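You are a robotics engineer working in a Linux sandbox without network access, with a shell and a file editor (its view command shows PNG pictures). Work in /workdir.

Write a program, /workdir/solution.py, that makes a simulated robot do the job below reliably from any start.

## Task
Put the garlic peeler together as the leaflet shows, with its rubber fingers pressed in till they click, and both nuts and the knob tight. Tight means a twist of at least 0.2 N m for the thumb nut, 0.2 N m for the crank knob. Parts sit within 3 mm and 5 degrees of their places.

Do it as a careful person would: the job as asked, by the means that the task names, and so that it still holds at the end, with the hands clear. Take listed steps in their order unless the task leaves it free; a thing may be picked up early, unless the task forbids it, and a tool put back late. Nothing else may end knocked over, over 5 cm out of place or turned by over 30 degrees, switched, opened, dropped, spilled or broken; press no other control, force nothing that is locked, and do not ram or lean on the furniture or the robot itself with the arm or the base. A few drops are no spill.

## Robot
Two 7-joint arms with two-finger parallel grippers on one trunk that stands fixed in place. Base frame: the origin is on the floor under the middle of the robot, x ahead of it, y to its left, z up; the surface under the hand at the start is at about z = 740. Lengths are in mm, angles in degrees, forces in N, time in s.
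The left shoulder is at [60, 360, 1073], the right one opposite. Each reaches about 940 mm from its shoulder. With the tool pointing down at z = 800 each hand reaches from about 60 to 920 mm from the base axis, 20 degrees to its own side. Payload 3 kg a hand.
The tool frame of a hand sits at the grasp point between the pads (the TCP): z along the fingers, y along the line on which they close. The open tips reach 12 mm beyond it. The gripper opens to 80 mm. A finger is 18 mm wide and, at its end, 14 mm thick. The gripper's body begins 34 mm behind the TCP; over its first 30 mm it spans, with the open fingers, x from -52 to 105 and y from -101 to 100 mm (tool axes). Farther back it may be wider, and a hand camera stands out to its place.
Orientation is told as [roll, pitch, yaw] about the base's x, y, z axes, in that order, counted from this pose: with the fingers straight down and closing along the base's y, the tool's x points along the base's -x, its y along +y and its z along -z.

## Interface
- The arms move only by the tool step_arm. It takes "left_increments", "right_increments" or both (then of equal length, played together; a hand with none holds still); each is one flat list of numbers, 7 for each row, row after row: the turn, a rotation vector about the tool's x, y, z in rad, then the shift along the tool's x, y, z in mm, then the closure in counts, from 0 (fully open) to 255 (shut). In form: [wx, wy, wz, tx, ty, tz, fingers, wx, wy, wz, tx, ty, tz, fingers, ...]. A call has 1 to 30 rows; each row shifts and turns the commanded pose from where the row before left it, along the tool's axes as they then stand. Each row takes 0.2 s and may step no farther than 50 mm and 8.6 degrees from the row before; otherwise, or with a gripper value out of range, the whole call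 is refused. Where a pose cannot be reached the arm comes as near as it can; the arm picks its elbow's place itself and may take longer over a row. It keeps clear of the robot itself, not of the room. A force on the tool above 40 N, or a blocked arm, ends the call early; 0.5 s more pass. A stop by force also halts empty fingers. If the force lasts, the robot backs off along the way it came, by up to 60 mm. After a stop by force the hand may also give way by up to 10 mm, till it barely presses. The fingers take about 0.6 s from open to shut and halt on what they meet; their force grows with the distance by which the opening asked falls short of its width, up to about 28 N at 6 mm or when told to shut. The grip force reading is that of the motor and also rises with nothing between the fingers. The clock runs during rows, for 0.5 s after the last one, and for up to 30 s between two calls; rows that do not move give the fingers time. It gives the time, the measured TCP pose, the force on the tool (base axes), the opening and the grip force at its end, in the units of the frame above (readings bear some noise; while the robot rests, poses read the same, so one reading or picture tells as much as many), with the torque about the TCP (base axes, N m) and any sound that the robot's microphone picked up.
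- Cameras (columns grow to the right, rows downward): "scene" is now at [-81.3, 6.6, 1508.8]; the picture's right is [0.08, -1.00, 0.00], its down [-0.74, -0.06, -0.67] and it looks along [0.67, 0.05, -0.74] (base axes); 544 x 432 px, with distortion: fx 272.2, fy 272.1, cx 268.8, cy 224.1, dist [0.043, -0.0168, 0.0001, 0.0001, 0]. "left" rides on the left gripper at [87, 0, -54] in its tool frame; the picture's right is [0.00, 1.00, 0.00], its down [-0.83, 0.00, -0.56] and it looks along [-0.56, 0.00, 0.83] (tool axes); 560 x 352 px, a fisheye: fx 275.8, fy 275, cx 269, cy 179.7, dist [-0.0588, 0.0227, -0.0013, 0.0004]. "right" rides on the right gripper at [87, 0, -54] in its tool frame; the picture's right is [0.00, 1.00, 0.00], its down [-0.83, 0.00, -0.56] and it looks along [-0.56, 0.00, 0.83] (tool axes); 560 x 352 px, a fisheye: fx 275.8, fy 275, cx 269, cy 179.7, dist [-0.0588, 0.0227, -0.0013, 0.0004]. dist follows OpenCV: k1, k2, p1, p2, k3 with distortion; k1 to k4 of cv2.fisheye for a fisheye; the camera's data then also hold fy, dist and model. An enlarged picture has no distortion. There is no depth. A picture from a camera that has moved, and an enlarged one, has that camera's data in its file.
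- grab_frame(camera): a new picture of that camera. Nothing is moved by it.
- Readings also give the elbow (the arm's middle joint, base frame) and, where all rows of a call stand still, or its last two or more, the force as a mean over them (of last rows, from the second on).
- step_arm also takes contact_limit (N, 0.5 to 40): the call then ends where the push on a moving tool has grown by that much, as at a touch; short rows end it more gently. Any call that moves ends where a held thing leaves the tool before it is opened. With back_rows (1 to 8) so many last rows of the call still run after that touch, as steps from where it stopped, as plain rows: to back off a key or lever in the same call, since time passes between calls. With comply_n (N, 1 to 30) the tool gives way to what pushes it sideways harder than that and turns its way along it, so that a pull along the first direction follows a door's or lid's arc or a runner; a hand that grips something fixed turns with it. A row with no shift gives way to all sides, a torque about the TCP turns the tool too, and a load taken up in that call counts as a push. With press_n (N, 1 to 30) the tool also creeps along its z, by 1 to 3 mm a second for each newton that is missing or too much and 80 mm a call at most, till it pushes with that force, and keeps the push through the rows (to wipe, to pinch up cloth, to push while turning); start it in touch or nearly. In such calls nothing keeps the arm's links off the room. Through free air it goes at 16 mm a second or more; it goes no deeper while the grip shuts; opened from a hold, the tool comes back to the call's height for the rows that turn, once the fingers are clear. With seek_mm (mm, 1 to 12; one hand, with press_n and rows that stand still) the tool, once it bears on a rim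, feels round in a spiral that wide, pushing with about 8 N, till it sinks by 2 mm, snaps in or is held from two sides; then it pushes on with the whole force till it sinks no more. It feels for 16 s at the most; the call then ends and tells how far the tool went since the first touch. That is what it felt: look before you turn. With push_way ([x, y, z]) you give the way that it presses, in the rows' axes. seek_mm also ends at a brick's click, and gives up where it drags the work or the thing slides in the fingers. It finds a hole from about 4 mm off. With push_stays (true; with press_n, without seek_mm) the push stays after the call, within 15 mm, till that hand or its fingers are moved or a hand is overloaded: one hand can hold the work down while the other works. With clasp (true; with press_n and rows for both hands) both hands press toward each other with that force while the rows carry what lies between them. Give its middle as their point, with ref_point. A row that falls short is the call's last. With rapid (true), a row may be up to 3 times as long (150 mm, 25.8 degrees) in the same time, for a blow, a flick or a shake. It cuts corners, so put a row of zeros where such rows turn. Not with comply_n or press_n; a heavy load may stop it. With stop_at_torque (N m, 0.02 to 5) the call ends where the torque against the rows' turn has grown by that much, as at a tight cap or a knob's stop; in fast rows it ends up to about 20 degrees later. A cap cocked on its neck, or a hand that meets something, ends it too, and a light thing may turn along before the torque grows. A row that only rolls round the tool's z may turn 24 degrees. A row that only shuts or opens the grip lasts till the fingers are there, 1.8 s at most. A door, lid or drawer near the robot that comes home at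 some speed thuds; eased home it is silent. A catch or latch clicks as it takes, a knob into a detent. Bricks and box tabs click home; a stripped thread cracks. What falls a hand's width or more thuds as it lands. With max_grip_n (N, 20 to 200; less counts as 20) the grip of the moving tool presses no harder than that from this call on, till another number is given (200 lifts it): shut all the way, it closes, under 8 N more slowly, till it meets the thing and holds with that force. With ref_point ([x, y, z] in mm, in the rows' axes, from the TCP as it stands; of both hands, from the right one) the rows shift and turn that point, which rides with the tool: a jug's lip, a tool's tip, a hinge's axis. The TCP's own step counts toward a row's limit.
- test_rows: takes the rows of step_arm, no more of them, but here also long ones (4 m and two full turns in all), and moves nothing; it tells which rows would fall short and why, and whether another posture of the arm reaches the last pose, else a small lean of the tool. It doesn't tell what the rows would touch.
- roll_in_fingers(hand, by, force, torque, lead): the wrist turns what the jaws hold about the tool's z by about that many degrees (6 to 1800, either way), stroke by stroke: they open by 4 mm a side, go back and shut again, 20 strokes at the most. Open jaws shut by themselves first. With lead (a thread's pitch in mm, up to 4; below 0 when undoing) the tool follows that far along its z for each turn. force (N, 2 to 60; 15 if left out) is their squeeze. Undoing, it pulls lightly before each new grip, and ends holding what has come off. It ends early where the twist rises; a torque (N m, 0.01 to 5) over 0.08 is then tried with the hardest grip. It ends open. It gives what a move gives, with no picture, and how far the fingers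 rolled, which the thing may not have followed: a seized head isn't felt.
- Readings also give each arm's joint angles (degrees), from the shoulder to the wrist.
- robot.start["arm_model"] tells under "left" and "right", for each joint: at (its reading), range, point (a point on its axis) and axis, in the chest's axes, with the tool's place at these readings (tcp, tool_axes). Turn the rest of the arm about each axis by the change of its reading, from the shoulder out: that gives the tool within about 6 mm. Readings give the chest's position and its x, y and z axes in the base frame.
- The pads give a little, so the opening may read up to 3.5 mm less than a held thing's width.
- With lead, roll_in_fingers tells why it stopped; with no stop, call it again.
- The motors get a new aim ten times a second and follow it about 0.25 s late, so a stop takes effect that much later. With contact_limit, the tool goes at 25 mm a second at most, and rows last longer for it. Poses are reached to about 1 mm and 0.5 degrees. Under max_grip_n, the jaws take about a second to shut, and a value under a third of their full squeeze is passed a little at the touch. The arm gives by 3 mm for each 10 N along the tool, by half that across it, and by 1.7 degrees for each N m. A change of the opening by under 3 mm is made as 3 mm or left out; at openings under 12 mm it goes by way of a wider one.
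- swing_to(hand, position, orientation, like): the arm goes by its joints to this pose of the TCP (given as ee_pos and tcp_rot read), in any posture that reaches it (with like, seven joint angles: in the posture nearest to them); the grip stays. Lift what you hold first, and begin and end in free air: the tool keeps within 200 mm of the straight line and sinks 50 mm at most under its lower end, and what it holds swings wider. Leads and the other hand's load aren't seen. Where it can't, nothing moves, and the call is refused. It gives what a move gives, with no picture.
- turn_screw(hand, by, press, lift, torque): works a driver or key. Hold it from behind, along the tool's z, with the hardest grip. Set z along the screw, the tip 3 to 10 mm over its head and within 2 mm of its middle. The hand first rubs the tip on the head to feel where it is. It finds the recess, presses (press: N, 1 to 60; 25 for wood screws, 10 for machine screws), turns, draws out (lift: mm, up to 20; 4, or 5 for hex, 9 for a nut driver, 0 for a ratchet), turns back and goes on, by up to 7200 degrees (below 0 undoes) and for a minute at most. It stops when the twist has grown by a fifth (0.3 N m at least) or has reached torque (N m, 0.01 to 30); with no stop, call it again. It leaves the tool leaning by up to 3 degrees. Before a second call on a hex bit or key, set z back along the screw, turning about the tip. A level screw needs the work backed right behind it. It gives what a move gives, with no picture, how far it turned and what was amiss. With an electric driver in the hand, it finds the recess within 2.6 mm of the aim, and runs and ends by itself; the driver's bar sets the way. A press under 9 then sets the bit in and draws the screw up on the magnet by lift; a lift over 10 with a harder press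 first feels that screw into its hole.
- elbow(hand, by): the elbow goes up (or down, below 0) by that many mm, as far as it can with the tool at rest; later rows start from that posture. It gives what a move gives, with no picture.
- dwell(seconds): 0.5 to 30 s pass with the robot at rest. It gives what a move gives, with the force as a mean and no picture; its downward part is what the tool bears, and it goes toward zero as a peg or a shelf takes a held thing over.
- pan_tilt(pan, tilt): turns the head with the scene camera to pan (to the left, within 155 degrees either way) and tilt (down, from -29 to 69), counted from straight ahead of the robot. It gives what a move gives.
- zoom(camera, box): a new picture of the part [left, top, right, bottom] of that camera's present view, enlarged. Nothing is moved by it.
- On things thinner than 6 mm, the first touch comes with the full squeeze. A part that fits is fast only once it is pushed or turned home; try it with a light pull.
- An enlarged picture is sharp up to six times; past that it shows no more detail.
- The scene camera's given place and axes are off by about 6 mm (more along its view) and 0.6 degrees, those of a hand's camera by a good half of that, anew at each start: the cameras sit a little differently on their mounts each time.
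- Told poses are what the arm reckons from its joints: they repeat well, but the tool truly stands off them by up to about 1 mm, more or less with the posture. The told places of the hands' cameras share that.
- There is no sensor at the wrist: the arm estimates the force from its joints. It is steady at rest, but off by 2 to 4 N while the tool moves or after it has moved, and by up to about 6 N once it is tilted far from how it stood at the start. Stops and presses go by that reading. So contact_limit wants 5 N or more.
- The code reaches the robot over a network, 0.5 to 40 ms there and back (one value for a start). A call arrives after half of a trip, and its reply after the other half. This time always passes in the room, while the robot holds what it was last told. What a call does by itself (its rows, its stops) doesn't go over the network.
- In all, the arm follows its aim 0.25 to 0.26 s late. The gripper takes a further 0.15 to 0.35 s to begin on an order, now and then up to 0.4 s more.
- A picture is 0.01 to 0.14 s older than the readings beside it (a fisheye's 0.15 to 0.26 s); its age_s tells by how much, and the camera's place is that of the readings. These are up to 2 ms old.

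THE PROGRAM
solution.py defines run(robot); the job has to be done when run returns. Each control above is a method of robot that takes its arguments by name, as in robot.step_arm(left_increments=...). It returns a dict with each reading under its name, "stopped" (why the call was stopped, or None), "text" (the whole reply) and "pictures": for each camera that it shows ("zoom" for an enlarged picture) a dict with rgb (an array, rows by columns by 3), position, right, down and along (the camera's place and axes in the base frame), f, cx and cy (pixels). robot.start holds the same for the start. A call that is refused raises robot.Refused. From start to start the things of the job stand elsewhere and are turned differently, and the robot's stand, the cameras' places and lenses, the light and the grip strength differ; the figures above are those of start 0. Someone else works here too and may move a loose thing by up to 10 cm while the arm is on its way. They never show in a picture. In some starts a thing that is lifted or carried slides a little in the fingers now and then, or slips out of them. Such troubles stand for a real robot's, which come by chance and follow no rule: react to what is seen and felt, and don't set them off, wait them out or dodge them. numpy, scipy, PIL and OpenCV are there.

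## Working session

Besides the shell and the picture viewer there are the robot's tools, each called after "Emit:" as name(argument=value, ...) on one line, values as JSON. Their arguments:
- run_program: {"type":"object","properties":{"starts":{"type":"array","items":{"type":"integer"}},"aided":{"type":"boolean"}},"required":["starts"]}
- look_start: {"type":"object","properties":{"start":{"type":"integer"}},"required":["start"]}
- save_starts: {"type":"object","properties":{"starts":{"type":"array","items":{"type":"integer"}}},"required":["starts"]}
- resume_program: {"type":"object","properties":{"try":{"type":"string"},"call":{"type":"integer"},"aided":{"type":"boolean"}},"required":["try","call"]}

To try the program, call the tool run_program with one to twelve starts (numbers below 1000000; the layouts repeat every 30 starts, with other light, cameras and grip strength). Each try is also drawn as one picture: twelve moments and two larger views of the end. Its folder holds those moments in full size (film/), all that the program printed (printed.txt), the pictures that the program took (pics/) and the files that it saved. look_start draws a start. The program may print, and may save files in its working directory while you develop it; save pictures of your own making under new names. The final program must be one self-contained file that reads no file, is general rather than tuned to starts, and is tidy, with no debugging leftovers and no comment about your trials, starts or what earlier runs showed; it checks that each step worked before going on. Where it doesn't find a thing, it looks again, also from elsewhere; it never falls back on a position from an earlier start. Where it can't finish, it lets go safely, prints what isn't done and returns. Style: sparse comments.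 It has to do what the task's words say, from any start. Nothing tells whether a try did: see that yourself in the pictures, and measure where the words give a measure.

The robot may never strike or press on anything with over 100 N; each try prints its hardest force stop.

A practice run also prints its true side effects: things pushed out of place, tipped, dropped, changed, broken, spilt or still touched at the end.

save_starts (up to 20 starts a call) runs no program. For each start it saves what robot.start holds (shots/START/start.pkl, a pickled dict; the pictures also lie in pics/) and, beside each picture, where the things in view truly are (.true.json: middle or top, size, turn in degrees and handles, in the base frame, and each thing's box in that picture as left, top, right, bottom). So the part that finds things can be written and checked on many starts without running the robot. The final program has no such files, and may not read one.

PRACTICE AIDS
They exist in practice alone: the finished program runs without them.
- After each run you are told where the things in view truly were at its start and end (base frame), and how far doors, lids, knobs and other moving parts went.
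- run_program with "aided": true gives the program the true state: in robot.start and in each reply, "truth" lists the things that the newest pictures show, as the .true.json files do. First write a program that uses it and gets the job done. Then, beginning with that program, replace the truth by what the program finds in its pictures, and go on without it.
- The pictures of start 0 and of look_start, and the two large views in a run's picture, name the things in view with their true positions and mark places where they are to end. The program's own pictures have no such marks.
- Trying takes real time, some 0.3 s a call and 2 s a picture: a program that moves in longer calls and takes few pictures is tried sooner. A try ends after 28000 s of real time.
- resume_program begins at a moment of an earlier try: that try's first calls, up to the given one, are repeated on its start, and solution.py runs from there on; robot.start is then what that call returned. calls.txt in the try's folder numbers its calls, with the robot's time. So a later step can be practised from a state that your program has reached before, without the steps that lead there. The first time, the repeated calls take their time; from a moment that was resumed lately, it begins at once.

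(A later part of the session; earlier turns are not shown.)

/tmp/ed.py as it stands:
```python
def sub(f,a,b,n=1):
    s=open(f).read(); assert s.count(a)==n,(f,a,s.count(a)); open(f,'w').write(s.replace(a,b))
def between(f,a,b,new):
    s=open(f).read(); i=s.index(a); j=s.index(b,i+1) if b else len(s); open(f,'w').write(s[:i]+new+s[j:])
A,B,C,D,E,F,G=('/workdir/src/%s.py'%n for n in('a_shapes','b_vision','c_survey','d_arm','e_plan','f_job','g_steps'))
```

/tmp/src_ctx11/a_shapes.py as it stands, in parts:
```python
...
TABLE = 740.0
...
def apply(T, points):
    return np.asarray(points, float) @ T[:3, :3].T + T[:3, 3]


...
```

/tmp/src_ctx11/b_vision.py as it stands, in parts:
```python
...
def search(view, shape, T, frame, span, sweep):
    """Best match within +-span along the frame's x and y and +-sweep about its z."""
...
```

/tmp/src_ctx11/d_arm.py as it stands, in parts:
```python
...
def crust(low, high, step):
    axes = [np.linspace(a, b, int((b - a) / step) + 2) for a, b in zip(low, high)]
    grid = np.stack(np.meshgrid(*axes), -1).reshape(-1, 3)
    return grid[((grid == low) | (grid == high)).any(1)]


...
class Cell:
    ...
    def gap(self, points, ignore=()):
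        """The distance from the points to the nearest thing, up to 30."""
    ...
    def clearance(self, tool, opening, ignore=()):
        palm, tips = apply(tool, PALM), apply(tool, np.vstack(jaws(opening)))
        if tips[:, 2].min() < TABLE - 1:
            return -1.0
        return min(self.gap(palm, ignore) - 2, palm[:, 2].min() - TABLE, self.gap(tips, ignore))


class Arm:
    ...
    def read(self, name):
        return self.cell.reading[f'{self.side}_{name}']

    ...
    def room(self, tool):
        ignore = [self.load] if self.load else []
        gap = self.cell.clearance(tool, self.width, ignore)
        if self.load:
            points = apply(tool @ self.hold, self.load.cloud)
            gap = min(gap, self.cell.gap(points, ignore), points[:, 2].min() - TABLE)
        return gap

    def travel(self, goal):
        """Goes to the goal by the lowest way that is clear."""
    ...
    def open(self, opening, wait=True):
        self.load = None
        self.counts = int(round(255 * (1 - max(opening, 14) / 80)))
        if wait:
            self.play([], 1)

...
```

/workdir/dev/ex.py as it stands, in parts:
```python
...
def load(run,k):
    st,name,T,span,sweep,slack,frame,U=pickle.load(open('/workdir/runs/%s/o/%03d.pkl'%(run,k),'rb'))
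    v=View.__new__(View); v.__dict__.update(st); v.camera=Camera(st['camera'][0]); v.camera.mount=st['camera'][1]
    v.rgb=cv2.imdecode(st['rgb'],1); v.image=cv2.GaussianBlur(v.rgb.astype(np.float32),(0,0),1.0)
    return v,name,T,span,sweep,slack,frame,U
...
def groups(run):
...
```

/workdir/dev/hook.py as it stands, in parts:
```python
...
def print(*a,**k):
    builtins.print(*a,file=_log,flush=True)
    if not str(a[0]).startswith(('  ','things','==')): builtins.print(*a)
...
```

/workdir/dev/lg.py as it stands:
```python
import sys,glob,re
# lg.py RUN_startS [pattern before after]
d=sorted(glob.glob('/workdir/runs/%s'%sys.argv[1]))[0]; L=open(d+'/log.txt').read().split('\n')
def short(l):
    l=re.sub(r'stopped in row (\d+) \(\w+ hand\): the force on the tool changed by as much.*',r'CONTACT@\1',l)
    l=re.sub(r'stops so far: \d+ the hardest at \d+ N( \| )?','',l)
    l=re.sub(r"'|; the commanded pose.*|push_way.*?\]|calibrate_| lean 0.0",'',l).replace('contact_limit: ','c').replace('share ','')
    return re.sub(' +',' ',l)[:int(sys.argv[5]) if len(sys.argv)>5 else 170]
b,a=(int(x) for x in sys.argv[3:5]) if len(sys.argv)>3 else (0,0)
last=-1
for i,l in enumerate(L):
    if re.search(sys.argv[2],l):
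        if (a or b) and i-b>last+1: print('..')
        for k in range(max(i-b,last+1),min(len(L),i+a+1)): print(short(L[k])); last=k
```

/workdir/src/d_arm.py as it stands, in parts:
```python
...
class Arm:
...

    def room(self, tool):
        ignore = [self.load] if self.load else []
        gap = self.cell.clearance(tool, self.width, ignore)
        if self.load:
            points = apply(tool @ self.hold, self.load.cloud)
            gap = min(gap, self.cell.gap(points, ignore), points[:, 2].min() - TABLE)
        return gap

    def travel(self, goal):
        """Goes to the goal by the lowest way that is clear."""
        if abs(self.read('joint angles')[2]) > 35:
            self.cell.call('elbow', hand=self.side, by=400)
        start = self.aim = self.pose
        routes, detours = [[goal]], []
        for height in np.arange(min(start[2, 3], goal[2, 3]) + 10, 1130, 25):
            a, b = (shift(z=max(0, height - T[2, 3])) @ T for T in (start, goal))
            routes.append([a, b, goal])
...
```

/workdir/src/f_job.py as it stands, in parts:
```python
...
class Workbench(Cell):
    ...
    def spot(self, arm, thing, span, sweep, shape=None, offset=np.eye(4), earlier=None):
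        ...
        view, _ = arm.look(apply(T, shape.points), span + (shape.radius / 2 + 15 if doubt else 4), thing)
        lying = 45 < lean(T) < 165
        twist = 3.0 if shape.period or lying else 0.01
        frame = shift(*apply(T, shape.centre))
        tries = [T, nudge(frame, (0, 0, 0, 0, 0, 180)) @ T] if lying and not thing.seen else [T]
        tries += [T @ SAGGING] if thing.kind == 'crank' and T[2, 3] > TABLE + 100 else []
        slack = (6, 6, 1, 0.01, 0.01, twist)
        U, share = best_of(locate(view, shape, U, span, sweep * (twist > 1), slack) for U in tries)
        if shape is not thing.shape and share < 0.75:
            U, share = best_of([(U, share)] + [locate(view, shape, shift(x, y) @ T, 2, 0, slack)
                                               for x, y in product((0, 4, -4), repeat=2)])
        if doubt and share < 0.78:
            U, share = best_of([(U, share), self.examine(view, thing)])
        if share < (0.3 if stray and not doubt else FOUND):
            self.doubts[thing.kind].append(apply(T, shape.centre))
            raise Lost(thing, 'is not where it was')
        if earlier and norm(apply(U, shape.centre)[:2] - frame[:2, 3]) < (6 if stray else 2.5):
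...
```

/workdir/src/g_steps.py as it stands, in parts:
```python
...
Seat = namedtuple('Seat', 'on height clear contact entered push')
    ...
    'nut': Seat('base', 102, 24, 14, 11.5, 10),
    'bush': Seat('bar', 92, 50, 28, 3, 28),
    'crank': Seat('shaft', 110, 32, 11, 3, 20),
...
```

```bash
cd /workdir; echo "=== 49"; python dev/lg.py 037_start49 'Trouble: the base' 12 3 190 | head -20; python dev/lg.py 037_start49 'Trouble: the bush does' 34 2 190 | head -40; echo "=== 70"; python dev/lg.py 037_start70 'Trouble: the finger slipped' 16 8 200 | head -30
```

```text
=== 49
..
 TRUTH {name: skin pan, centre: [634.0, 92.0, 865.0], yaw: 49.0, tilt: 2, foot_top_z: [850.0, 880.0]}
 [17] l spot boss 0.05 d[-6.4 2.7 -0. ] r[-0. 0. 0.] -> [582.4 113.4 740. ] yaw 87.3
 [18] l spot boss 0.06 d[-2.3 -2.8 -0. ] r[ 0. 0. -0.] -> [586.6 107.9 740. ] yaw 87.3
 [19] l spot boss 0.06 d[-2.7 -3.1 -0. ] r[0. 0. 0.] -> [586.1 111.6 740. ] yaw 87.3
 [20] l spot boss 0.04 d[-1.9 -0.6 -0. ] r[-0. 0. -0.] -> [586.9 106.1 740. ] yaw 87.3
 [21] l spot boss 0.04 d[-3.1 -2.4 -0. ] r[-0. -0. 0.] -> [589.8 108.3 740. ] yaw 87.3
 [22] l spot boss 0.07 d[-1.9 -1.4 0.1] r[ 0. 0. -0.] -> [590.9 113.3 740.1] yaw 87.3
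 [23] l spot boss 0.06 d[-2.5 -2. 0.1] r[-0. -0. -0.] -> [590.3 104.7 740.1] yaw 87.3
 [24] l spot boss 0.05 d[-0.3 -0.8 0. ] r[0. 0. 0.] -> [584.6 109.9 740. ] yaw 87.3
 [25] l spot boss 0.06 d[-1.4 -1.7 0. ] r[-0. 0. -0.] -> [583.5 112.9 740. ] yaw 87.3
 [26] l spot boss 0.04 d[ 0.8 1.4 -0. ] r[ 0. 0. -0.] -> [585.6 108.1 740. ] yaw 87.3
 !! Lost(the base is not where it was) spot:1352 < measure:1391 < sight_seat:1711 < insert:1724 < fit:1838
Trouble: the base is not where it was
 TRUTH {name: skin pan, centre: [592.0, 356.0, 790.0], yaw: 99.0, tilt: 1, foot_top_z: [778.0, 802.0]}
 #52 t111 l {c9} p[544.7 299.6 760.2] e[0.6 -0.0 1.5] F[1 -1 2] w3.7 
 > lower left [0.5 0.3 0.1] tilt 0.2 F[1.4, -1.3, 1.9]
..
 #723 t1597 roll_in_fingers r {hand: right by: 720 force: 25 torque: 0.28 lead: 1.5} p[692.9 79.7 859.7] e[0.0 -0.6 -2.7] F[0 -1 0] w42.2 [40 56 -8 65 8 60 92] fingers rolled: 720.0 | stroke
 TRUTH {name: thumb nut, centre: [693.0, 80.0, 850.0], yaw: -119.0, tilt: 0, foot_top_z: [842.0, 858.0]}
 #725 t1645 roll_in_fingers r {hand: right by: 720 force: 25 torque: 0.28 lead: 1.5} p[692.9 79.5 857.5] e[0.0 -0.8 -1.9] F[0 -2 0] w42.2 [40 56 -8 64 8 60 92] fingers rolled: 720.0 | stroke
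 [228] r tighten nut 0.78 d[-0.5 0.3 0. ] r[-0. 0. 1.1] -> [692.4 80.6 842. ] yaw 1.1
 #731 t1660 r {stop_at_torque: 0.55} p[693.2 79.9 857.3] e[0.8 -1.4 -0.4] F[0 -1 2] w26.6 stopped in row 15 (right hand): the torque grew by the amount asked
 [229] r tighten nut 0.84 d[0.3 0.2 0.1] r[ -0. -0. -17.5] -> [692.7 80.9 842.1] yaw -16.4
 #738 t1674 r {stop_at_torque: 0.55} p[694.1 79.9 857.3] e[1.6 -1.1 -0.5] F[2 -4 0] w26.3 M[0.2 0.21 0.22]
 [230] r tighten nut 0.85 d[-0.4 -0.1 0.1] r[-0. 0. -0.7] -> [692.3 80.8 842.1] yaw -17.1
 > tighten True
== step 13 bush call 744 t 1682 real 2106
 [231] l spot bearing 0.72 d[-0.7 -3. 0.3] r[ 0. -0. -0.] -> [641.8 162.9 832.3] yaw -58.7
 [232] l spot bearing 0.71 d[-0.7 -3. 0.3] r[ 0. -0. -0.] -> [641.8 162.9 832.3] yaw -58.7
 [233] l spot bearing 0.14 d[ 1.6 -2.3 -0.1] r[ 0. -0. 0.] -> [644.2 167.6 831.9] yaw -58.7
 [234] l spot bearing 0.71 d[-0.7 1. 0.3] r[ 0. -0. -0.] -> [641.9 162.9 832.3] yaw -58.7
 [235] l spot bearing 0.18 d[-3. -2.7 -0.2] r[-0. 0. -0.] -> [643.6 163.1 831.8] yaw -58.7
 [236] l spot bearing 0.12 d[-0. 2.8 -0.6] r[-0. -0. 0.] -> [646.5 172.6 831.4] yaw -58.7
 [237] l spot bearing 0.21 d[-2.8 0.8 -0.1] r[-0. 0. -0.] -> [643.7 162.6 831.9] yaw -58.7
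 [238] l spot bearing 0.71 d[ 3.2 -3. 0.8] r[ 0. 0. -0.] -> [641.8 162.8 832.8] yaw -58.7
 [239] l spot bearing 0.10 d[ 3. -2.7 -0.2] r[ 0. -0. 0.] -> [641.5 167.1 831.8] yaw -58.7
 [240] l spot bearing 0.71 d[3.2 1. 0.8] r[ 0. 0. -0.] -> [641.8 162.8 832.8] yaw -58.7
 [241] l spot bush 1.00 d[ 0.7 -0.2 0.8] r[-0. 0. -0.] -> [340.8 442.6 740.7] yaw -0.2
 [242] l spot bush 0.97 d[ 0.1 0.8 -0.3] r[-0. -0. 0.] -> [340.9 443.4 740.4] yaw -0.2
 both 0.55 d[-0.1 -0.8 0.3] -> [340.8 442.6 740.8] yaw -0.2
 #756 t1713 l {c9} p[340.6 442.4 766.3] e[-0.1 0.1 0.1] F[1 -2 -1] w38.9 
 > grasp bush [341. 443. 741.] w26.3/28.0 cost 0.6 gap 25.6
 [243] l check_hold bush 0.92 d[-0.3 -0.5 0.3] r[ 0.3 -0.4 0.1] -> [340.8 441.4 780.3] yaw -0.2 lean 0.5
 TRUTH {name: brass bush, centre: [642.0, 164.0, 890.0], yaw: 80.0, tilt: 0, foot_top_z: [881.0, 899.0]}
 [244] l check_hold bush 0.91 d[ 0.1 0. -0.1] r[-0. -0. -0.1] -> [641.7 163.2 881.5] yaw -58.4
 #768 t1733 l {c9} p[642.7 163.4 867.1] e[1.6 -0.3 10.2] F[2 -3 0] w26.3 CONTACT@20
 > lower left [0.6 0.1 9.4] tilt 0.3 F[2.1, -2.6, -0.4]
 #769 t1742 l {press_n: 28 seek_mm: 3 } p[643.5 163.3 861.9] e[0.8 -0.1 -5.2] F[4 -2 -2] w26.6 the left tool went since the first touch: [1.0 -0.3 -5.0] | stopped in row 3 (left hand): it sa
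 [245] l check_hold bush 0.42 d[-4.7 0.4 -0.2] r[0.1 0.3 0. ] -> [645.7 158.4 881.2] yaw -58.8 lean 1.3
 [246] l check_hold bush 0.97 d[ 0.5 -3.8 -0.1] r[ 0.9 0.2 -4. ] -> [642.3 163. 886.2] yaw -58.9 lean 4.4
 !! Trouble(the bush does not go in) insert:1741 < fit:1838
Trouble: the bush does not go in
 TRUTH {name: brass bush, centre: [340.0, 443.0, 789.0], yaw: 136.0, tilt: 0, foot_top_z: [780.0, 798.0]}
 #776 t1759 l {c9} p[340.8 443.5 762.2] e[0.3 0.8 0.8] F[1 -3 0] w26.6 
=== 70
..
 #240 t457 l {c18} p[638.6 193.0 801.2] e[1.9 0.3 15.8] F[1 4 4] w13.2 heard: snap | CONTACT@9
 > pressed snap True z -1.3 F[1.0, 4.2, 4.0]
 TRUTH {name: rubber finger, centre: [639.0, 191.0, 787.0], yaw: -60.0, tilt: 0, foot_top_z: [767.0, 807.0]}
== step 5 finger call 243 t 461 real 491
 [69] r spot rotor 0.99 d[ 1.2 -2.3 -1. ] r[-0. -0. -2.] -> [634.6 149.4 764. ] yaw -97.0
 #249 t479 elbow r {hand: right by: 400} p[645.2 162.0 858.1] e[-0.3 -0.7 -0.3] F[-1 0 -1] w28.2 [30 62 22 56 -21 66 10] 
 [70] l spot finger 1.00 d[-2. 0.4 0.9] r[ 0. -0. -0.4] -> [ 399.7 -247.2 749.1] yaw 17.2 lean 92.2
 [71] l spot finger 0.40 d[-1.7 0.4 -0.9] r[ 0. -0. -3.4] -> [ 438.4 -236.4 747.3] yaw -165.7 lean 92.2
 [72] l spot finger 1.00 d[-1. -0.6 0.6] r[-0. 0. 0.] -> [ 398.7 -247.9 749.7] yaw 17.3 lean 92.2
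 both 0.56 d[ 1.1 0.6 -1. ] -> [ 399.8 -247.2 748.7] yaw 17.0 lean 92.2
 #258 t504 l {c9} p[410.5 -244.1 754.7] e[0.2 -0.1 0.7] F[-1 3 0] w24.0 
 > grasp finger [ 400. -247. 749.] w13.2/14.0 cost 0.0 gap 13.0
 TRUTH {name: rubber finger, centre: [261.0, -224.0, 558.0], yaw: -98.0, tilt: 79, foot_top_z: [544.0, 572.0]}
 #263 t511 l p[444.5 -187.6 879.9] e[-65.5 -187.6 19.9] F[0 2 0] w0.0 stopped in row 8 (left hand): the held thing left the tool
 travel failed: goal [576. -39. 860. -45. -0. -6.] at [669. -55. 880. -11. -0. 91.] joints [43.9, 31.4, 10.9, 107.3, 1.6, 33.0, 42.4] strain 0.00
 !! Lost(the finger slipped out of the fingers) check_load:890 < play:880 < travel:978 < _trav:2046 < hand_over:1658 < fetch:1643 < fit:1836
Trouble: the finger slipped out of the fingers
 TRUTH {name: rubber finger, centre: [259.0, -166.0, 7.0], yaw: -127.0, tilt: 92, foot_top_z: [-1.0, 16.0]}
 #264 t518 l p[330.0 677.2 1081.3] e[0.1 -0.0 -0.8] F[-1 3 2] w0.0 heard: thud thud
 [73] l spot finger 0.18 d[ 9.5 -10.7 -1. ] r[-0.1 -1.7 -0. ] -> [617.9 100.6 766. ] yaw -97.0 lean 1.7
 [74] l spot finger 0.16 d[ 8.8 -6.6 -0.6] r[-1.1 -0.3 0. ] -> [622.1 100.8 765.5] yaw -97.0 lean 6.9
 [75] l spot finger 0.19 d[ 9.7 -10.2 0.9] r[-2.9 -1.4 0. ] -> [618.5 100.4 769.3] yaw -96.8 lean 11.0
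 [76] l spot finger 0.13 d[ 7.8 -7. 0.9] r[-1.7 0.8 -0. ] -> [621.7 101.8 766.8] yaw -97.0 lean 9.0
 [77] l spot finger 0.13 d[ 8.9 13.6 0.4] r[-1.4 -1.7 -0. ] -> [642. 98.3 768.6] yaw -97.0 lean 9.8
 [78] l spot finger 0.19 d[ 8.2 -14.8 -0.3] r[-2. -1. -0.] -> [614. 102.4 772.7] yaw -97.0 lean 2.2
```

```bash
cd /workdir; grep -n "peeler base" runs/037_start*/log.txt | cut -c1-150; python dev/lg.py 037_start49 '== step 0' 0 9 170; echo; grep -h -B3 "spot bush" runs/03[467]_start*/log.txt | grep "contact_limit': 31" | cut -c1-130 | head -40
```

```text
runs/037_start49/log.txt:20:  TRUTH {'name': 'peeler base', 'centre': [643.0, 164.0, 798.0], 'yaw': -59.0, 'tilt': 0, 'foot_top_z': [740.0, 856.0]}
runs/037_start62/log.txt:21:  TRUTH {'name': 'peeler base', 'centre': [670.0, 79.0, 798.0], 'yaw': 80.0, 'tilt': 0, 'foot_top_z': [740.0, 856.0]}
runs/037_start68/log.txt:21:  TRUTH {'name': 'peeler base', 'centre': [743.0, 133.0, 798.0], 'yaw': -71.0, 'tilt': 0, 'foot_top_z': [740.0, 856.0]}
runs/037_start68/log.txt:26:  TRUTH {'name': 'peeler base', 'centre': [740.0, 142.0, 798.0], 'yaw': -71.0, 'tilt': 0, 'foot_top_z': [740.0, 856.0]}
runs/037_start70/log.txt:17:  TRUTH {'name': 'peeler base', 'centre': [634.0, 150.0, 798.0], 'yaw': -96.0, 'tilt': 0, 'foot_top_z': [740.0, 856.0]}
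runs/037_start71/log.txt:17:  TRUTH {'name': 'peeler base', 'centre': [636.0, 122.0, 798.0], 'yaw': -92.0, 'tilt': 0, 'foot_top_z': [740.0, 856.0]}
runs/037_start71/log.txt:22:  TRUTH {'name': 'peeler base', 'centre': [638.0, 136.0, 798.0], 'yaw': -89.0, 'tilt': 0, 'foot_top_z': [740.0, 856.0]}
..
== step 0 pan call 32 t 65 real 78
 [13] l spot boss 0.97 d[-0.1 0.9 0.7] r[-0. -0. -0.] -> [588.8 110.7 740.7] yaw 87.3
 TRUTH {name: peeler base, centre: [643.0, 164.0, 798.0], yaw: -59.0, tilt: 0, foot_top_z: [740.0, 856.0]}
 TRUTH {name: skin pan, centre: [593.0, 357.0, 751.0], yaw: 97.0, tilt: 0, foot_top_z: [740.0, 762.0]}
 [14] l spot pan 0.83 d[-1.5 1.7 -0.2] r[0. 0. 0.] -> [592.5 355.4 739.9] yaw 2.6
 [15] l spot pan 0.76 d[-0.4 0.8 -0.1] r[-0. -0. -0.] -> [592.1 356.2 739.8] yaw -42.4
 both 0.58 d[ 0. 0. -0.] -> [592.1 356.2 739.8] yaw -42.4
 #40 t87 l {c9} p[541.7 300.5 760.2] e[0.6 0.1 0.4] F[1 -2 -2] w14.1 
 > grasp pan [592. 356. 740.] w3.7/1.5 cost 0.0 gap 19.8
 [16] l check_hold pan 0.78 d[ 2.8 -0.8 -0. ] r[-0.3 -1. 2.9] -> [592.3 354.8 780. ] yaw -45.6 lean 0.8

  #624 t1377  l {'contact_limit': 31} p[707.5 43.7 862.3] e[1.5 0.6 16.5] F[-3 1 5] w18.2  stopped in row 14 (left hand): the forc
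  #756 t1634  r {'contact_limit': 31} p[574.1 154.3 862.1] e[0.7 0.8 15.1] F[-6 -9 24] w17.8  
  #659 t1455  l {'contact_limit': 31} p[713.4 96.0 862.7] e[2.1 -0.2 16.4] F[-2 2 4] w18.2  stopped in row 16 (left hand): the for
  #661 t1485  l {'contact_limit': 31} p[604.2 158.5 865.2] e[0.8 0.0 16.6] F[1 1 2] w17.6  stopped in row 14 (left hand): the forc
  #597 t1334  l {'contact_limit': 31} p[701.1 110.2 862.8] e[0.7 0.0 16.5] F[3 1 2] w17.3  stopped in row 15 (left hand): the forc
  #678 t1509  l {'contact_limit': 31} p[693.7 67.4 862.0] e[1.6 0.1 14.7] F[-1 0 5] w18.1  stopped in row 17 (left hand): the forc
  #670 t1512  l {'contact_limit': 31} p[662.2 -22.3 862.3] e[2.5 0.0 15.1] F[0 0 3] w17.6  stopped in row 16 (left hand): the forc
  #676 t1568  l {'contact_limit': 31} p[593.9 142.8 862.3] e[1.9 -0.3 14.4] F[0 2 1] w18.1  stopped in row 16 (left hand): the for
  #678 t1516  r {'contact_limit': 31} p[632.7 148.2 862.4] e[0.8 0.9 14.8] F[-8 -11 24] w18.5  
  #664 t1469  r {'contact_limit': 31} p[629.6 109.9 862.6] e[1.5 0.2 15.2] F[0 1 5] w17.7  stopped in row 17 (right hand): the for
  #648 t1438  l {'contact_limit': 31} p[607.6 38.7 863.6] e[1.0 0.1 15.6] F[1 -1 1] w17.7  stopped in row 16 (left hand): the forc
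  #705 t1569  r {'contact_limit': 31} p[685.2 -70.4 862.6] e[1.1 -0.1 16.1] F[-2 -1 10] w18.2  stopped in row 16 (right hand): the
  #681 t1522  l {'contact_limit': 31} p[708.2 43.5 861.6] e[0.6 0.7 12.9] F[-10 5 23] w17.9  
  #646 t1465  r {'contact_limit': 31} p[573.2 156.8 861.1] e[0.9 0.0 16.5] F[2 -2 2] w17.8  stopped in row 16 (right hand): the fo
  #673 t1508  r {'contact_limit': 31} p[619.8 161.4 861.8] e[1.0 -0.4 15.6] F[-6 -8 26] w19.0  
  #717 t1550  l {'contact_limit': 31} p[659.6 -100.5 862.2] e[1.0 0.3 14.7] F[-5 5 23] w19.3  
  #831 t1857  l {'contact_limit': 31} p[644.8 164.0 864.0] e[2.1 0.0 15.3] F[1 -1 1] w18.1  stopped in row 16 (left hand): the for
  #678 t1509  l {'contact_limit': 31} p[711.6 96.5 861.6] e[1.2 -0.3 14.4] F[-2 1 6] w17.6  stopped in row 17 (left hand): the for
  #742 t1732  l {'contact_limit': 31} p[670.2 81.0 861.9] e[1.6 0.3 14.6] F[0 1 4] w17.9  stopped in row 15 (left hand): the force
  #753 t1674  l {'contact_limit': 31} p[604.2 159.7 864.1] e[0.7 -0.3 16.4] F[-1 -1 4] w17.5  stopped in row 13 (left hand): the f
  #727 t1638  l {'contact_limit': 31} p[700.8 107.3 862.1] e[0.7 0.0 14.6] F[-6 3 23] w18.6  
  #671 t1496  l {'contact_limit': 31} p[694.6 67.8 862.4] e[1.1 -0.2 16.4] F[4 0 1] w17.1  stopped in row 15 (left hand): the forc
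  #720 t1554  l {'contact_limit': 31} p[739.3 142.9 862.9] e[0.4 0.0 14.8] F[-10 3 31] w17.6  
  #708 t1640  l {'contact_limit': 31} p[593.0 143.5 862.9] e[0.8 -0.2 15.8] F[0 0 2] w17.4  stopped in row 15 (left hand): the for
  #709 t1598  r {'contact_limit': 31} p[637.7 136.1 862.1] e[0.9 0.8 16.4] F[-5 -3 27] w17.8  
  #704 t1626  l {'contact_limit': 31} p[608.3 37.4 862.2] e[1.1 0.3 16.7] F[1 0 3] w17.4  stopped in row 15 (left hand): the force
  #642 t1453  r {'contact_limit': 31} p[577.3 39.2 862.2] e[1.7 0.1 16.4] F[0 0 2] w17.4  stopped in row 16 (right hand): the forc
```

```bash
cd /workdir; python dev/lg.py 037_start65 'Trouble: the bar does not' 30 1 170; echo ======; python dev/lg.py 037_start63 'falls short' 8 1 200;  echo ======; python dev/lg.py 037_start60 'Trouble' 8 1 170; grep -n "grasp shaft\|put down" runs/037_start70/log.txt | head
```

```text
..
 [152] l spot stud 0.74 d[-0.1 3.9 0.2] r[-0. 0. -0.] -> [689.5 12.8 740.2] yaw 83.6
 [153] l spot stud 0.74 d[-4.1 -0.1 0.2] r[-0. 0. -0.] -> [689.5 12.8 740.2] yaw 83.6
 [154] l spot stud 0.11 d[ 1.9 2.5 -0.3] r[ 0. -0. 0.] -> [695.4 19.4 739.7] yaw 83.6
 [155] l spot stud 0.18 d[ 0.5 -1.6 0. ] r[-0. -0. -0.] -> [694. 7.2 740.1] yaw 83.6
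 [156] l spot stud 0.29 d[-2.9 -2.2 -0.5] r[ 0. -0. 0.] -> [682.6 10.7 739.5] yaw 83.6
 [157] l spot stud 0.37 d[-1.1 0.1 -0.2] r[-0. 0. -0.] -> [684.4 16.9 739.8] yaw 83.6
 [158] l spot stud 0.40 d[-3. 1.9 -0.4] r[ 0. -0. 0.] -> [682.5 10.8 739.6] yaw 83.6
 TRUTH {name: bearing bar, centre: [749.0, 128.0, 911.0], yaw: -96.0, tilt: 18, foot_top_z: [900.0, 922.0]}
 [159] l spot stud 0.61 d[ 1.3 -0.3 -0.8] r[-0. 0. 0.] -> [712.5 207.2 739.2] yaw 83.6
 [160] l spot stud 0.61 d[ 1.3 -0.3 -0.8] r[-0. 0. 0.] -> [712.5 207.2 739.2] yaw 83.6
 [161] l spot stud 0.22 d[ 1.1 2.3 -0.4] r[-0. -0. -0.] -> [712.3 213.8 739.6] yaw 83.6
 [162] l spot stud 0.62 d[ 1.2 3.7 -0.8] r[-0. 0. 0.] -> [712.5 207.2 739.2] yaw 83.6
 [163] l spot stud 0.61 d[-2.8 -0.3 -0.9] r[-0. 0. 0.] -> [712.5 207.2 739.1] yaw 83.6
 [164] l spot stud 0.32 d[ 2.5 -2. -0.1] r[-0. 0. 0.] -> [717.7 209.6 739.9] yaw 83.6
 [165] l spot stud 0.61 d[-2.8 3.7 -0.9] r[-0. 0. 0.] -> [712.5 207.2 739.1] yaw 83.6
 [166] l spot stud 0.12 d[ 0.3 -0. 0.1] r[ 0. 0. -0.] -> [707.5 207.5 740.1] yaw 83.6
 [167] l spot stud 0.16 d[-0.8 2.8 0.2] r[-0. -0. 0.] -> [706.4 214.4 740.2] yaw 83.6
 [168] l spot stud 0.16 d[0.4 3.4 0.1] r[ 0. -0. -0.] -> [707.6 207. 740.1] yaw 83.6
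 [169] l check_hold bar 0.54 d[-0.4 -0.1 -0. ] r[-0.1 0. -0. ] -> [700.9 109.6 882.2] yaw -96.8 lean 0.6
 [170] l check_hold bar 0.58 d[-0.3 -0.2 0.2] r[-0.1 0. 0.1] -> [700.8 109.6 882.4] yaw -96.8 lean 0.5
 [171] l check_hold bar 0.53 d[ 0.7 -7.9 0.1] r[ 0. 0. -0.] -> [700.9 109.7 882.2] yaw -96.8 lean 0.6
 [172] l check_hold bar 0.44 d[ -0.6 -12.5 0.5] r[ 0.3 0.8 -4.1] -> [700.4 109.7 878.9] yaw -97.5 lean 4.3
 [173] l check_hold bar 0.34 d[ -2.9 -14.6 1.6] r[ 0.3 1.7 -8.5] -> [699.3 110.4 873.2] yaw -98.4 lean 8.7
 #524 t989 l {c9} p[701.0 106.4 864.8] e[0.3 -0.0 0.5] F[3 -2 -2] w38.4 
 > lower left [ 0.4 -0.4 -0. ] tilt 0.5 F[2.6, -1.5, -2.4]
 #525 t991 l {c9} p[701.3 107.7 859.7] e[0.6 1.3 -0.6] F[6 1 -3] w38.4 
 [174] l check_hold bar 0.57 d[0.1 0.2 0.1] r[-0. -0.4 -0.3] -> [701.8 111.1 848.7] yaw -96.5 lean 0.6
 #527 t992 l {c9} p[701.3 107.9 858.5] e[0.6 1.5 16.6] F[1 3 -2] w38.4 CONTACT@5
 #528 t996 l {press_n: 12 seek_mm: 3 } p[701.2 107.9 858.3] e[-0.1 0.0 -0.2] F[2 0 -2] w38.4 the left tool went since the first touch: [-0.1 0.0 -0.2] | stopped in row 3 
 !! Trouble(the bar does not go in) insert:1741 < fit:1838
Trouble: the bar does not go in
 TRUTH {name: bearing bar, centre: [662.0, -122.0, 806.0], yaw: -45.0, tilt: 19, foot_top_z: [782.0, 829.0]}
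======
..
 [51] r receive finger 0.97 d[ 0.2 0.2 -0.8] r[-0.1 -0.1 -0. ] -> [468.7 2.1 845.8] yaw -90.0 lean 46.3
 both 0.92 d[ 0.2 -0.1 -0.2] -> [468.9 2. 845.9] yaw -90.0 lean 46.5
 #205 t383 r {c8} p[469.3 -23.7 869.4] e[0.4 -0.5 -0.1] F[2 1 5] w28.0 
 #211 t391 elbow l {hand: left by: 400} p[469.1 84.8 944.6] e[-0.8 -0.1 -0.3] F[2 -1 -2] w28.0 [-64 11 91 145 67 32 -122] 
 [52] r check_hold finger 0.64 d[ 0.8 -0.8 0.4] r[ 0.3 -1.4 0.9] -> [469.8 2.1 846.1] yaw -91.2 lean 47.9
 #214 t398 elbow r {hand: right by: 400} p[469.1 -23.0 869.8] e[0.2 0.2 0.3] F[1 2 3] w12.2 [157 -28 -121 137 79 16 -137] 
 TRUTH {name: rubber finger, centre: [573.0, 127.0, 889.0], yaw: 101.0, tilt: 15, foot_top_z: [867.0, 911.0]}
 travel failed: goal [787. 45. 818. -1. -0. 15.] at [702. 43. 904. 14. -1. 12.] joints [163.6, -86.2, -91.8, 94.2, -83.9, 73.7, -22.7] strain 1.83
 !! Trouble(the right arm falls short) travel:984 < _trav:2046 < insert:1725 < fit:1838
Trouble: the right arm falls short
 #219 t404 elbow r {hand: right by: 400} p[570.6 121.6 903.5] e[-43.3 -77.3 85.4] F[1 0 2] w12.2 [164 -86 -92 94 -84 74 -23] 
======
..
 [79] r spot finger 0.50 d[-0.4 -1.1 -0. ] r[-0. 0. -1.7] -> [ 540.9 -161.9 748.1] yaw 34.9 lean 92.2
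 #366 t691 elbow r {hand: right by: 400} p[589.8 -165.8 833.3] e[0.5 -0.1 -0.8] F[0 0 1] w49.8 [-129 -27 152 130 8 19 45] 
 [80] r spot finger 0.71 d[-0. -0. -0.1] r[-0. 0. 0.5] -> [ 573. -138.1 748.2] yaw -142.0 lean 92.2
 both 0.82 d[ 0.1 -0. -0.1] -> [ 573.1 -138.2 748.2] yaw -142.3 lean 92.2
 #370 t697 r {c9} p[557.4 -150.5 754.9] e[0.1 -0.1 -0.7] F[1 2 2] w49.8 
 TRUTH {name: rubber finger, centre: [566.0, -154.0, 747.0], yaw: -125.0, tilt: 92, foot_top_z: [738.0, 756.0]}
 #371 t698 r p[557.4 -150.5 755.0] e[0.1 -0.1 -0.6] F[1 2 2] w12.6 stopped in row 1 (right hand): the held thing left the tool
 !! Lost(the finger could not be gripped) grasp:1425 < g:2007 < take:1411 < set_aside:1524 < fetch:1636 < fit:1836
Trouble: the finger could not be gripped
 #376 t704 elbow r {hand: right by: 400} p[556.8 -150.5 799.7] e[-0.6 0.0 -0.3] F[1 2 -2] w50.4 [-132 -28 158 134 0 13 54] 
192:  > put down at [524. -15. 749.]
221:  > grasp shaft [ 441. -145.  746.] w13.6/14.0 cost 0.0 gap 28.0
226:  > put down at [540.  -0. 740.]
238:  > put down at [556. -74. 749.]
```

```bash
cd /workdir; awk '/== step 10/,/== step 11/' runs/037_start65/log.txt | grep -v "spot stud share 0.[0-5]" | grep -v "check_hold" | sed 's/  */ /g; s/stopped in row \([0-9]*\) ([a-z]* hand): the force on the tool passed its limit.*/STOP\1/; s/.contact_limit.: /c/' | uniq | cut -c1-230 | head -70
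```

```text
== step 10 bar call 431 t 817 real 886
 #433 t827 elbow r {'hand': 'right' 'by': 400} p[248.2 -699.5 1098.3] e[-1.8 0.5 -1.7] F[0 -1 0] w23.9 [-49 -30 -11 144 -6 66 -26] 
 [98] r spot bar share 0.90 d[ 0.7 -2.5 0.5] r[-0. 0. -0.4] -> [547.9 111.4 752.5] yaw 89.1 lean 0.0
 [99] r spot bar share 0.81 d[ 0.3 -0.3 -0.2] r[-0. 0. 0.] -> [548.2 111. 752.3] yaw -90.8 lean 0.0
 both 0.82 d[-0. 0.1 -0.1] -> [548.1 111.1 752.2] yaw -90.8 lean 0.0
 #442 t843 r {c9} p[547.1 11.9 764.9] e[0.4 0.7 -0.5] F[1 0 0] w48.0 
 > grasp bar [548. 111. 752.] w37.8/38.0 cost 1.7 gap 14.9
 TRUTH {'name': 'bearing bar', 'centre': [661.0, -120.0, 767.0], 'yaw': -45.0, 'tilt': 10, 'foot_top_z': [742.0, 791.0]}
 #449 t860 r {c9} p[730.6 -190.2 753.9] e[-0.1 0.5 2.0] F[-1 -1 3] w37.8 
 > lower left [-0.2 0.4 0.6] tilt 0.2 F[-0.8, -0.9, 3.1]
 TRUTH {'name': 'bearing bar', 'centre': [660.0, -118.0, 751.0], 'yaw': -44.0, 'tilt': 20, 'foot_top_z': [740.0, 762.0]}
 > put down at [ 660. -121. 740.]
 [100] l spot stud share 0.95 d[ 0.6 -0.2 -0.5] r[ 0. -0. 0.] -> [690.3 12.6 739.5] yaw 83.6 lean 0.0
 [101] l spot stud share 0.97 d[-0.2 0.2 -0.5] r[ 0. -0. -0.] -> [711.8 207.6 739.5] yaw 83.6 lean 0.0
 [102] l spot bar share 0.45 d[0.2 4.4 1. ] r[-0. -0. 1.2] -> [ 660.3 -116. 741.4] yaw -43.7 lean 0.3
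 [103] l spot bar share 0.77 d[ 0.8 -0.8 -1. ] r[0. 0. 0.1] -> [ 661.1 -116.8 740.3] yaw -43.5 lean 0.3
 both 0.61 d[ 0.1 -0. 0. ] -> [ 661.2 -116.8 740.4] yaw -43.5 lean 0.3
 #467 t892 l {c9} p[661.5 -117.0 753.0] e[-0.0 -0.7 0.1] F[0 0 -2] w47.4 
 > grasp bar [ 661. -117. 740.] w38.4/38.0 cost 0.0 gap 20.2
 TRUTH {'name': 'bearing bar', 'centre': [701.0, 110.0, 892.0], 'yaw': -97.0, 'tilt': 19, 'foot_top_z': [879.0, 905.0]}
 #477 t908 l {c9} p[701.5 110.4 864.5] e[0.5 -0.2 0.5] F[1 0 -1] w38.4 
 > lower left [ 0.5 -0.2 -1.2] tilt 0.1 F[1.2, -0.2, -0.8]
 #478 t909 l {c9} p[702.0 110.0 863.4] e[1.0 -0.6 2.2] F[2 -2 1] w38.4 
 #480 t911 l {c9} p[701.8 109.0 861.6] e[0.8 -1.6 21.6] F[4 -2 -7] w38.4 stopped in row 4 (left hand): the force on the tool changed by as much as was asked; the commanded pose now lies on the row's line as far along as the tool g
 #481 t916 l {'press_n': 12 'seek_mm': 3 'push_way': [0.015707317311820672 0.005235317883555582 0.9998629264201786]} p[701.4 108.5 857.6] e[-0.4 -0.5 -4.0] F[1 -1 -2] w38.4 the left tool went since the first touch: [-0.3 -0.1 -0.7
 TRUTH {'name': 'bearing bar', 'centre': [637.0, -59.0, 911.0], 'yaw': -96.0, 'tilt': 17, 'foot_top_z': [900.0, 922.0]}
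 [114] l spot stud share 0.70 d[-0.7 0.1 0. ] r[-0. 0. -0.] -> [689.6 12.8 740. ] yaw 83.7 lean 0.0
 [115] l spot stud share 0.70 d[-0.7 0.1 0. ] r[-0. 0. -0.] -> [689.6 12.8 740. ] yaw 83.7 lean 0.0
 [116] l spot stud share 0.70 d[-0.7 -3.9 0. ] r[-0. 0. -0.] -> [689.6 12.8 740. ] yaw 83.7 lean 0.0
 [121] l spot stud share 0.70 d[3.3 0.1 0. ] r[-0. 0. -0.] -> [689.6 12.8 740. ] yaw 83.7 lean 0.0
 TRUTH {'name': 'bearing bar', 'centre': [657.0, 136.0, 911.0], 'yaw': -96.0, 'tilt': 17, 'foot_top_z': [900.0, 922.0]}
 [124] l spot stud share 0.73 d[0.2 0.1 0.3] r[-0. 0. -0.] -> [711.3 207.7 740.3] yaw 83.7 lean 0.0
 [125] l spot stud share 0.73 d[0.2 0.1 0.3] r[-0. 0. -0.] -> [711.3 207.7 740.3] yaw 83.7 lean 0.0
 [126] l spot stud share 0.73 d[ 0.2 -3.9 0.3] r[-0. 0. -0.] -> [711.3 207.7 740.3] yaw 83.7 lean 0.0
 [127] l spot stud share 0.73 d[0.2 4.1 0.3] r[-0. 0. -0.] -> [711.3 207.7 740.3] yaw 83.7 lean 0.0
 [128] l spot stud share 0.73 d[-3.8 0.1 0.3] r[-0. 0. -0.] -> [711.3 207.7 740.3] yaw 83.7 lean 0.0
 #492 t934 l {c9} p[700.7 110.6 864.7] e[0.3 -0.5 1.5] F[2 1 2] w38.4 
 > lower left [ 0.3 -0.5 -0.1] tilt 0.2 F[2.2, 1.0, 2.2]
 #493 t935 l {c9} p[701.6 110.4 864.6] e[1.2 -0.7 5.3] F[1 1 1] w38.4 stopped in row 5 (left hand): the force on the tool changed by as much as was asked; the commanded pose now lies on the row's line as far along as the tool got
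 #499 t943 l {c9} p[700.6 106.8 864.6] e[0.3 -0.2 1.3] F[2 -1 0] w38.4 
 > lower left [ 0.5 -0.5 0.2] tilt 0.1 F[2.4, -0.9, -0.4]
 #501 t950 l {c9} p[700.7 107.9 862.2] e[0.7 0.7 2.0] F[3 5 1] w38.4 
 #507 t958 l {c9} p[700.8 106.9 864.5] e[0.6 0.0 1.6] F[2 0 0] w38.4 
 > lower left [ 0.8 -0.3 0. ] tilt 0.3 F[1.7, -0.1, 0.3]
 #509 t965 l {c9} p[701.5 107.7 861.4] e[1.4 0.6 1.2] F[4 1 -3] w38.4 
 #511 t967 l {c9} p[701.5 108.2 858.3] e[1.4 1.1 18.5] F[2 2 0] w38.4 stopped in row 6 (left hand): the force on the tool changed by as much as was asked; the commanded pose now lies on the row's line as far along as the tool got
 #512 t970 l {'press_n': 12 'seek_mm': 3 'push_way': [-0.11493715049286658 -0.0017337616657132236 0.9933712526075368]} p[701.4 108.2 858.1] e[-0.1 0.0 -0.2] F[1 1 -2] w38.4 the left tool went since the first touch: [-0.1 0.0 -0.2]
 [149] l spot stud share 0.74 d[-0.1 -0.1 0.2] r[-0. 0. -0.] -> [689.5 12.8 740.2] yaw 83.6 lean 0.0
 [150] l spot stud share 0.74 d[-0.1 -0.1 0.2] r[-0. 0. -0.] -> [689.5 12.8 740.2] yaw 83.6 lean 0.0
 [151] l spot stud share 0.74 d[-0.1 -4.1 0.2] r[-0. 0. -0.] -> [689.5 12.8 740.2] yaw 83.6 lean 0.0
 [152] l spot stud share 0.74 d[-0.1 3.9 0.2] r[-0. 0. -0.] -> [689.5 12.8 740.2] yaw 83.6 lean 0.0
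 [153] l spot stud share 0.74 d[-4.1 -0.1 0.2] r[-0. 0. -0.] -> [689.5 12.8 740.2] yaw 83.6 lean 0.0
 TRUTH {'name': 'bearing bar', 'centre': [749.0, 128.0, 911.0], 'yaw': -96.0, 'tilt': 18, 'foot_top_z': [900.0, 922.0]}
 [159] l spot stud share 0.61 d[ 1.3 -0.3 -0.8] r[-0. 0. 0.] -> [712.5 207.2 739.2] yaw 83.6 lean 0.0
 [160] l spot stud share 0.61 d[ 1.3 -0.3 -0.8] r[-0. 0. 0.] -> [712.5 207.2 739.2] yaw 83.6 lean 0.0
 [162] l spot stud share 0.62 d[ 1.2 3.7 -0.8] r[-0. 0. 0.] -> [712.5 207.2 739.2] yaw 83.6 lean 0.0
 [163] l spot stud share 0.61 d[-2.8 -0.3 -0.9] r[-0. 0. 0.] -> [712.5 207.2 739.1] yaw 83.6 lean 0.0
 [165] l spot stud share 0.61 d[-2.8 3.7 -0.9] r[-0. 0. 0.] -> [712.5 207.2 739.1] yaw 83.6 lean 0.0
 #524 t989 l {c9} p[701.0 106.4 864.8] e[0.3 -0.0 0.5] F[3 -2 -2] w38.4 
 > lower left [ 0.4 -0.4 -0. ] tilt 0.5 F[2.6, -1.5, -2.4]
 #525 t991 l {c9} p[701.3 107.7 859.7] e[0.6 1.3 -0.6] F[6 1 -3] w38.4 
 #527 t992 l {c9} p[701.3 107.9 858.5] e[0.6 1.5 16.6] F[1 3 -2] w38.4 stopped in row 5 (left hand): the force on the tool changed by as much as was asked; the commanded pose now lies on the row's line as far along as the tool got
 #528 t996 l {'press_n': 12 'seek_mm': 3 'push_way': [-0.11840396830650093 -0.003466096456140435 0.9929594586208591]} p[701.2 107.9 858.3] e[-0.1 0.0 -0.2] F[2 0 -2] w38.4 the left tool went since the first touch: [-0.1 0.0 -0.2] 
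 !! Trouble('the bar does not go in') insert:1741 < fit:1838
Trouble: the bar does not go in
 TRUTH {'name': 'bearing bar', 'centre': [662.0, -122.0, 806.0], 'yaw': -45.0, 'tilt': 19, 'foot_top_z': [782.0, 829.0]}
 #534 t1013 l {c9} p[661.8 -122.0 766.0] e[-0.2 -1.1 -0.7] F[2 0 -2] w38.4 
 > lower left [ 0.1 -0.1 -2.9] tilt 0.4 F[1.7, 0.1, -2.4]
 TRUTH {'name': 'bearing bar', 'centre': [663.0, -120.0, 745.0], 'yaw': -51.0, 'tilt': 0, 'foot_top_z': [740.0, 750.0]}
 > put down at [ 660. -120. 758.]
```

```bash
cd /workdir; cat > /tmp/e3.py <<'E'
exec(open('/tmp/ed.py').read())
between(D,"    def room(self, tool):","    def travel(self, goal):",'''    def room(self, tool):
        """The gap round the hand and its load; empty jaws count as a block, as they may shut on the way."""
        if self.load:
            opening, points = self.width, apply(tool @ self.hold, self.load.cloud)
        else:
            opening = max(self.width, 80 * (1 - self.counts / 255))
            points = apply(tool, crust((-9, -opening / 2, -8), (9, opening / 2, 12), 6))
        return min(self.cell.clearance(tool, opening, [self.load]), self.cell.gap(points, [self.load]),
                   points[:, 2].min() - TABLE)

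''')
sub(F,"shape is not thing.shape and share < 0.75","shape is not thing.shape and share < 0.65")
sub(G,"'bush': Seat('bar', 92, 50, 28, 3, 28)","'bush': Seat('bar', 92, 50, 28, 6, 28)")
E
python /tmp/e3.py; cat > /tmp/sl.py <<'E'
import re,glob
for f in sorted(glob.glob('/workdir/runs/0[23][0-9]_*/log.txt')):
    L=open(f).read().split('\n')
    for i,l in enumerate(L):
        m=re.search(r"Lost\('the (\w+) slipped out of the fingers'\) (.*)",l)
        if not m: continue
        kind=m.group(1); where=[w.split(':')[0] for w in m.group(2).split(' < ')]
        where=[w for w in where if w not in('check_load','play','_trav','g','fit')]
        g=next((x for x in L[i::-1] if '> grasp' in x),'')
        p=next((re.search(r' p(\[.*?\])',x).group(1) for x in L[i::-1] if x.startswith('  #') and ' p[' in x),'')
        tr=[re.search(r"centre': (\[.*?\]).*tilt': (\d+)",x).groups() for x in L[max(0,i-4):i+12] if 'TRUTH' in x and kind in x]
        print(f.split('/')[-2],kind,'<'.join(where[:3]),'from',re.search(r'\[.*?\]',g).group(0) if g else '','stop',p,'->',tr[-1] if tr else '')
E
python /tmp/sl.py | sed 's/\.0//g'
```

```text
027_start10 drum slide<grasp<take from [508. 144. 753.] stop [662.5 -136.4 837.2] -> ('[705, 94, 869]', '0')
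029_start11 bush travel<measure<sight_seat from [305. 133. 740.] stop [463.6 172.8 863.7] -> ('[435, 209, 751]', '180')
031_start1 nut slide<grasp<take from [600. -91. 740.] stop [398.8 111.6 780.6] -> 
031_start1 nut slide<grasp<take from [600. -91. 740.] stop [399.4 110.6 780.3] -> ('[651, -1, 922]', '0')
031_start16 finger travel<hand_over<fetch from [305. -55. 748.] stop [401.4 -28.9 847.6] -> ('[372, -25, 767]', '92')
031_start17 bar slide<insert from [539. 330. 741.] stop [621.5 160.2 888.2] -> ('[616, 163, 849]', '6')
031_start19 pan slide<grasp<take from  stop [546.6 294.7 782.4] -> ('[632, 91, 862]', '0')
031_start19 finger slide<grasp<take from [380.  -7. 749.] stop [393.3 -336.9 794.4] -> ('[382, -331, 747]', '92')
034_start16 crank slide<grasp<take from [399. 294. 740.] stop [332.1 569.8 793.1] -> ('[508, -31, 937]', '0')
034_start32 finger travel<hand_over<fetch from [558. -26. 747.] stop [511.2 -11.5 810.1] -> ('[532, -26, 747]', '92')
034_start32 bar travel<insert from [ 539. -360.  740.] stop [698.4 54 895.4] -> ('[698, 56, 837]', '0')
034_start36 bar travel<measure<sight_seat from [600. 239. 740.] stop [600.1 239.1 872.5] -> ('[583, -76, 901]', '1')
034_start38 bar travel<measure<sight_seat from [ 539. -301.  741.] stop [639.9 59.5 909.7] -> ('[580, 79, 752]', '174')
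035_start61 bar travel<put_down<set_aside from [463.  98. 753.] stop [501.2 -182.2 930.2] -> ('[509, -69, 745]', '0')
036_start39 bar travel<put_down<set_aside from [455. 135. 752.] stop [470.4 -30.2 927.3] -> ('[457, 29, 760]', '10')
036_start43 bush travel<insert from [320.  87. 740.] stop [577.1 40.6 907.9] -> ('[622, 67, 818]', '76')
036_start44 finger slide<grasp<take from [507. -10. 748.] stop [504.7 -150.2 792.4] -> 
036_start44 crank slide<grasp<take from [423. 270. 740.] stop [570.8 396 778.2] -> 
036_start45 finger slide<grasp<take from [500.   0. 748.] stop [620.3 -129.7 779.8] -> ('[624, -131, 747]', '92')
036_start47 bar travel<put_down<set_aside from [513. 150. 753.] stop [529.2 -56.8 955.3] -> ('[528, -41, 754]', '4')
036_start47 crank slide<grasp<take from [366.  71. 740.] stop [456.3 467.6 793.4] -> ('[466, 457, 764]', '0')
036_start48 finger travel<hand_over<fetch from [ 394. -458.  748.] stop [394.7 -469 877.8] -> ('[383, -481, 747]', '92')
037_start49 drum travel<insert from [ 605. -210.  741.] stop [638.5 -163.2 921.2] -> ('[574, -197, 776]', '0')
037_start49 bar travel<insert from [449.  51. 753.] stop [449.4 50.5 897.5] -> ('[430, 49, 757]', '0')
037_start66 crank travel<insert from [632. 523. 739.] stop [669.1 439.7 903] -> ('[697, 421, 753]', '87')
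037_start66 crank slide<grasp<take from [542. 160. 740.] stop [490.6 129.1 779] -> 
037_start70 pan slide<grasp<take from  stop [594.8 350.2 785.1] -> ('[665, 381, 751]', '0')
037_start70 finger travel<hand_over<fetch from [ 400. -247.  749.] stop [444.5 -187.6 879.9] -> ('[259, -166, 7]', '92')
037_start72 crank travel<insert from [404. 421. 740.] stop [562.3 233.2 902.4] -> ('[587, 283, 755]', '87')
```

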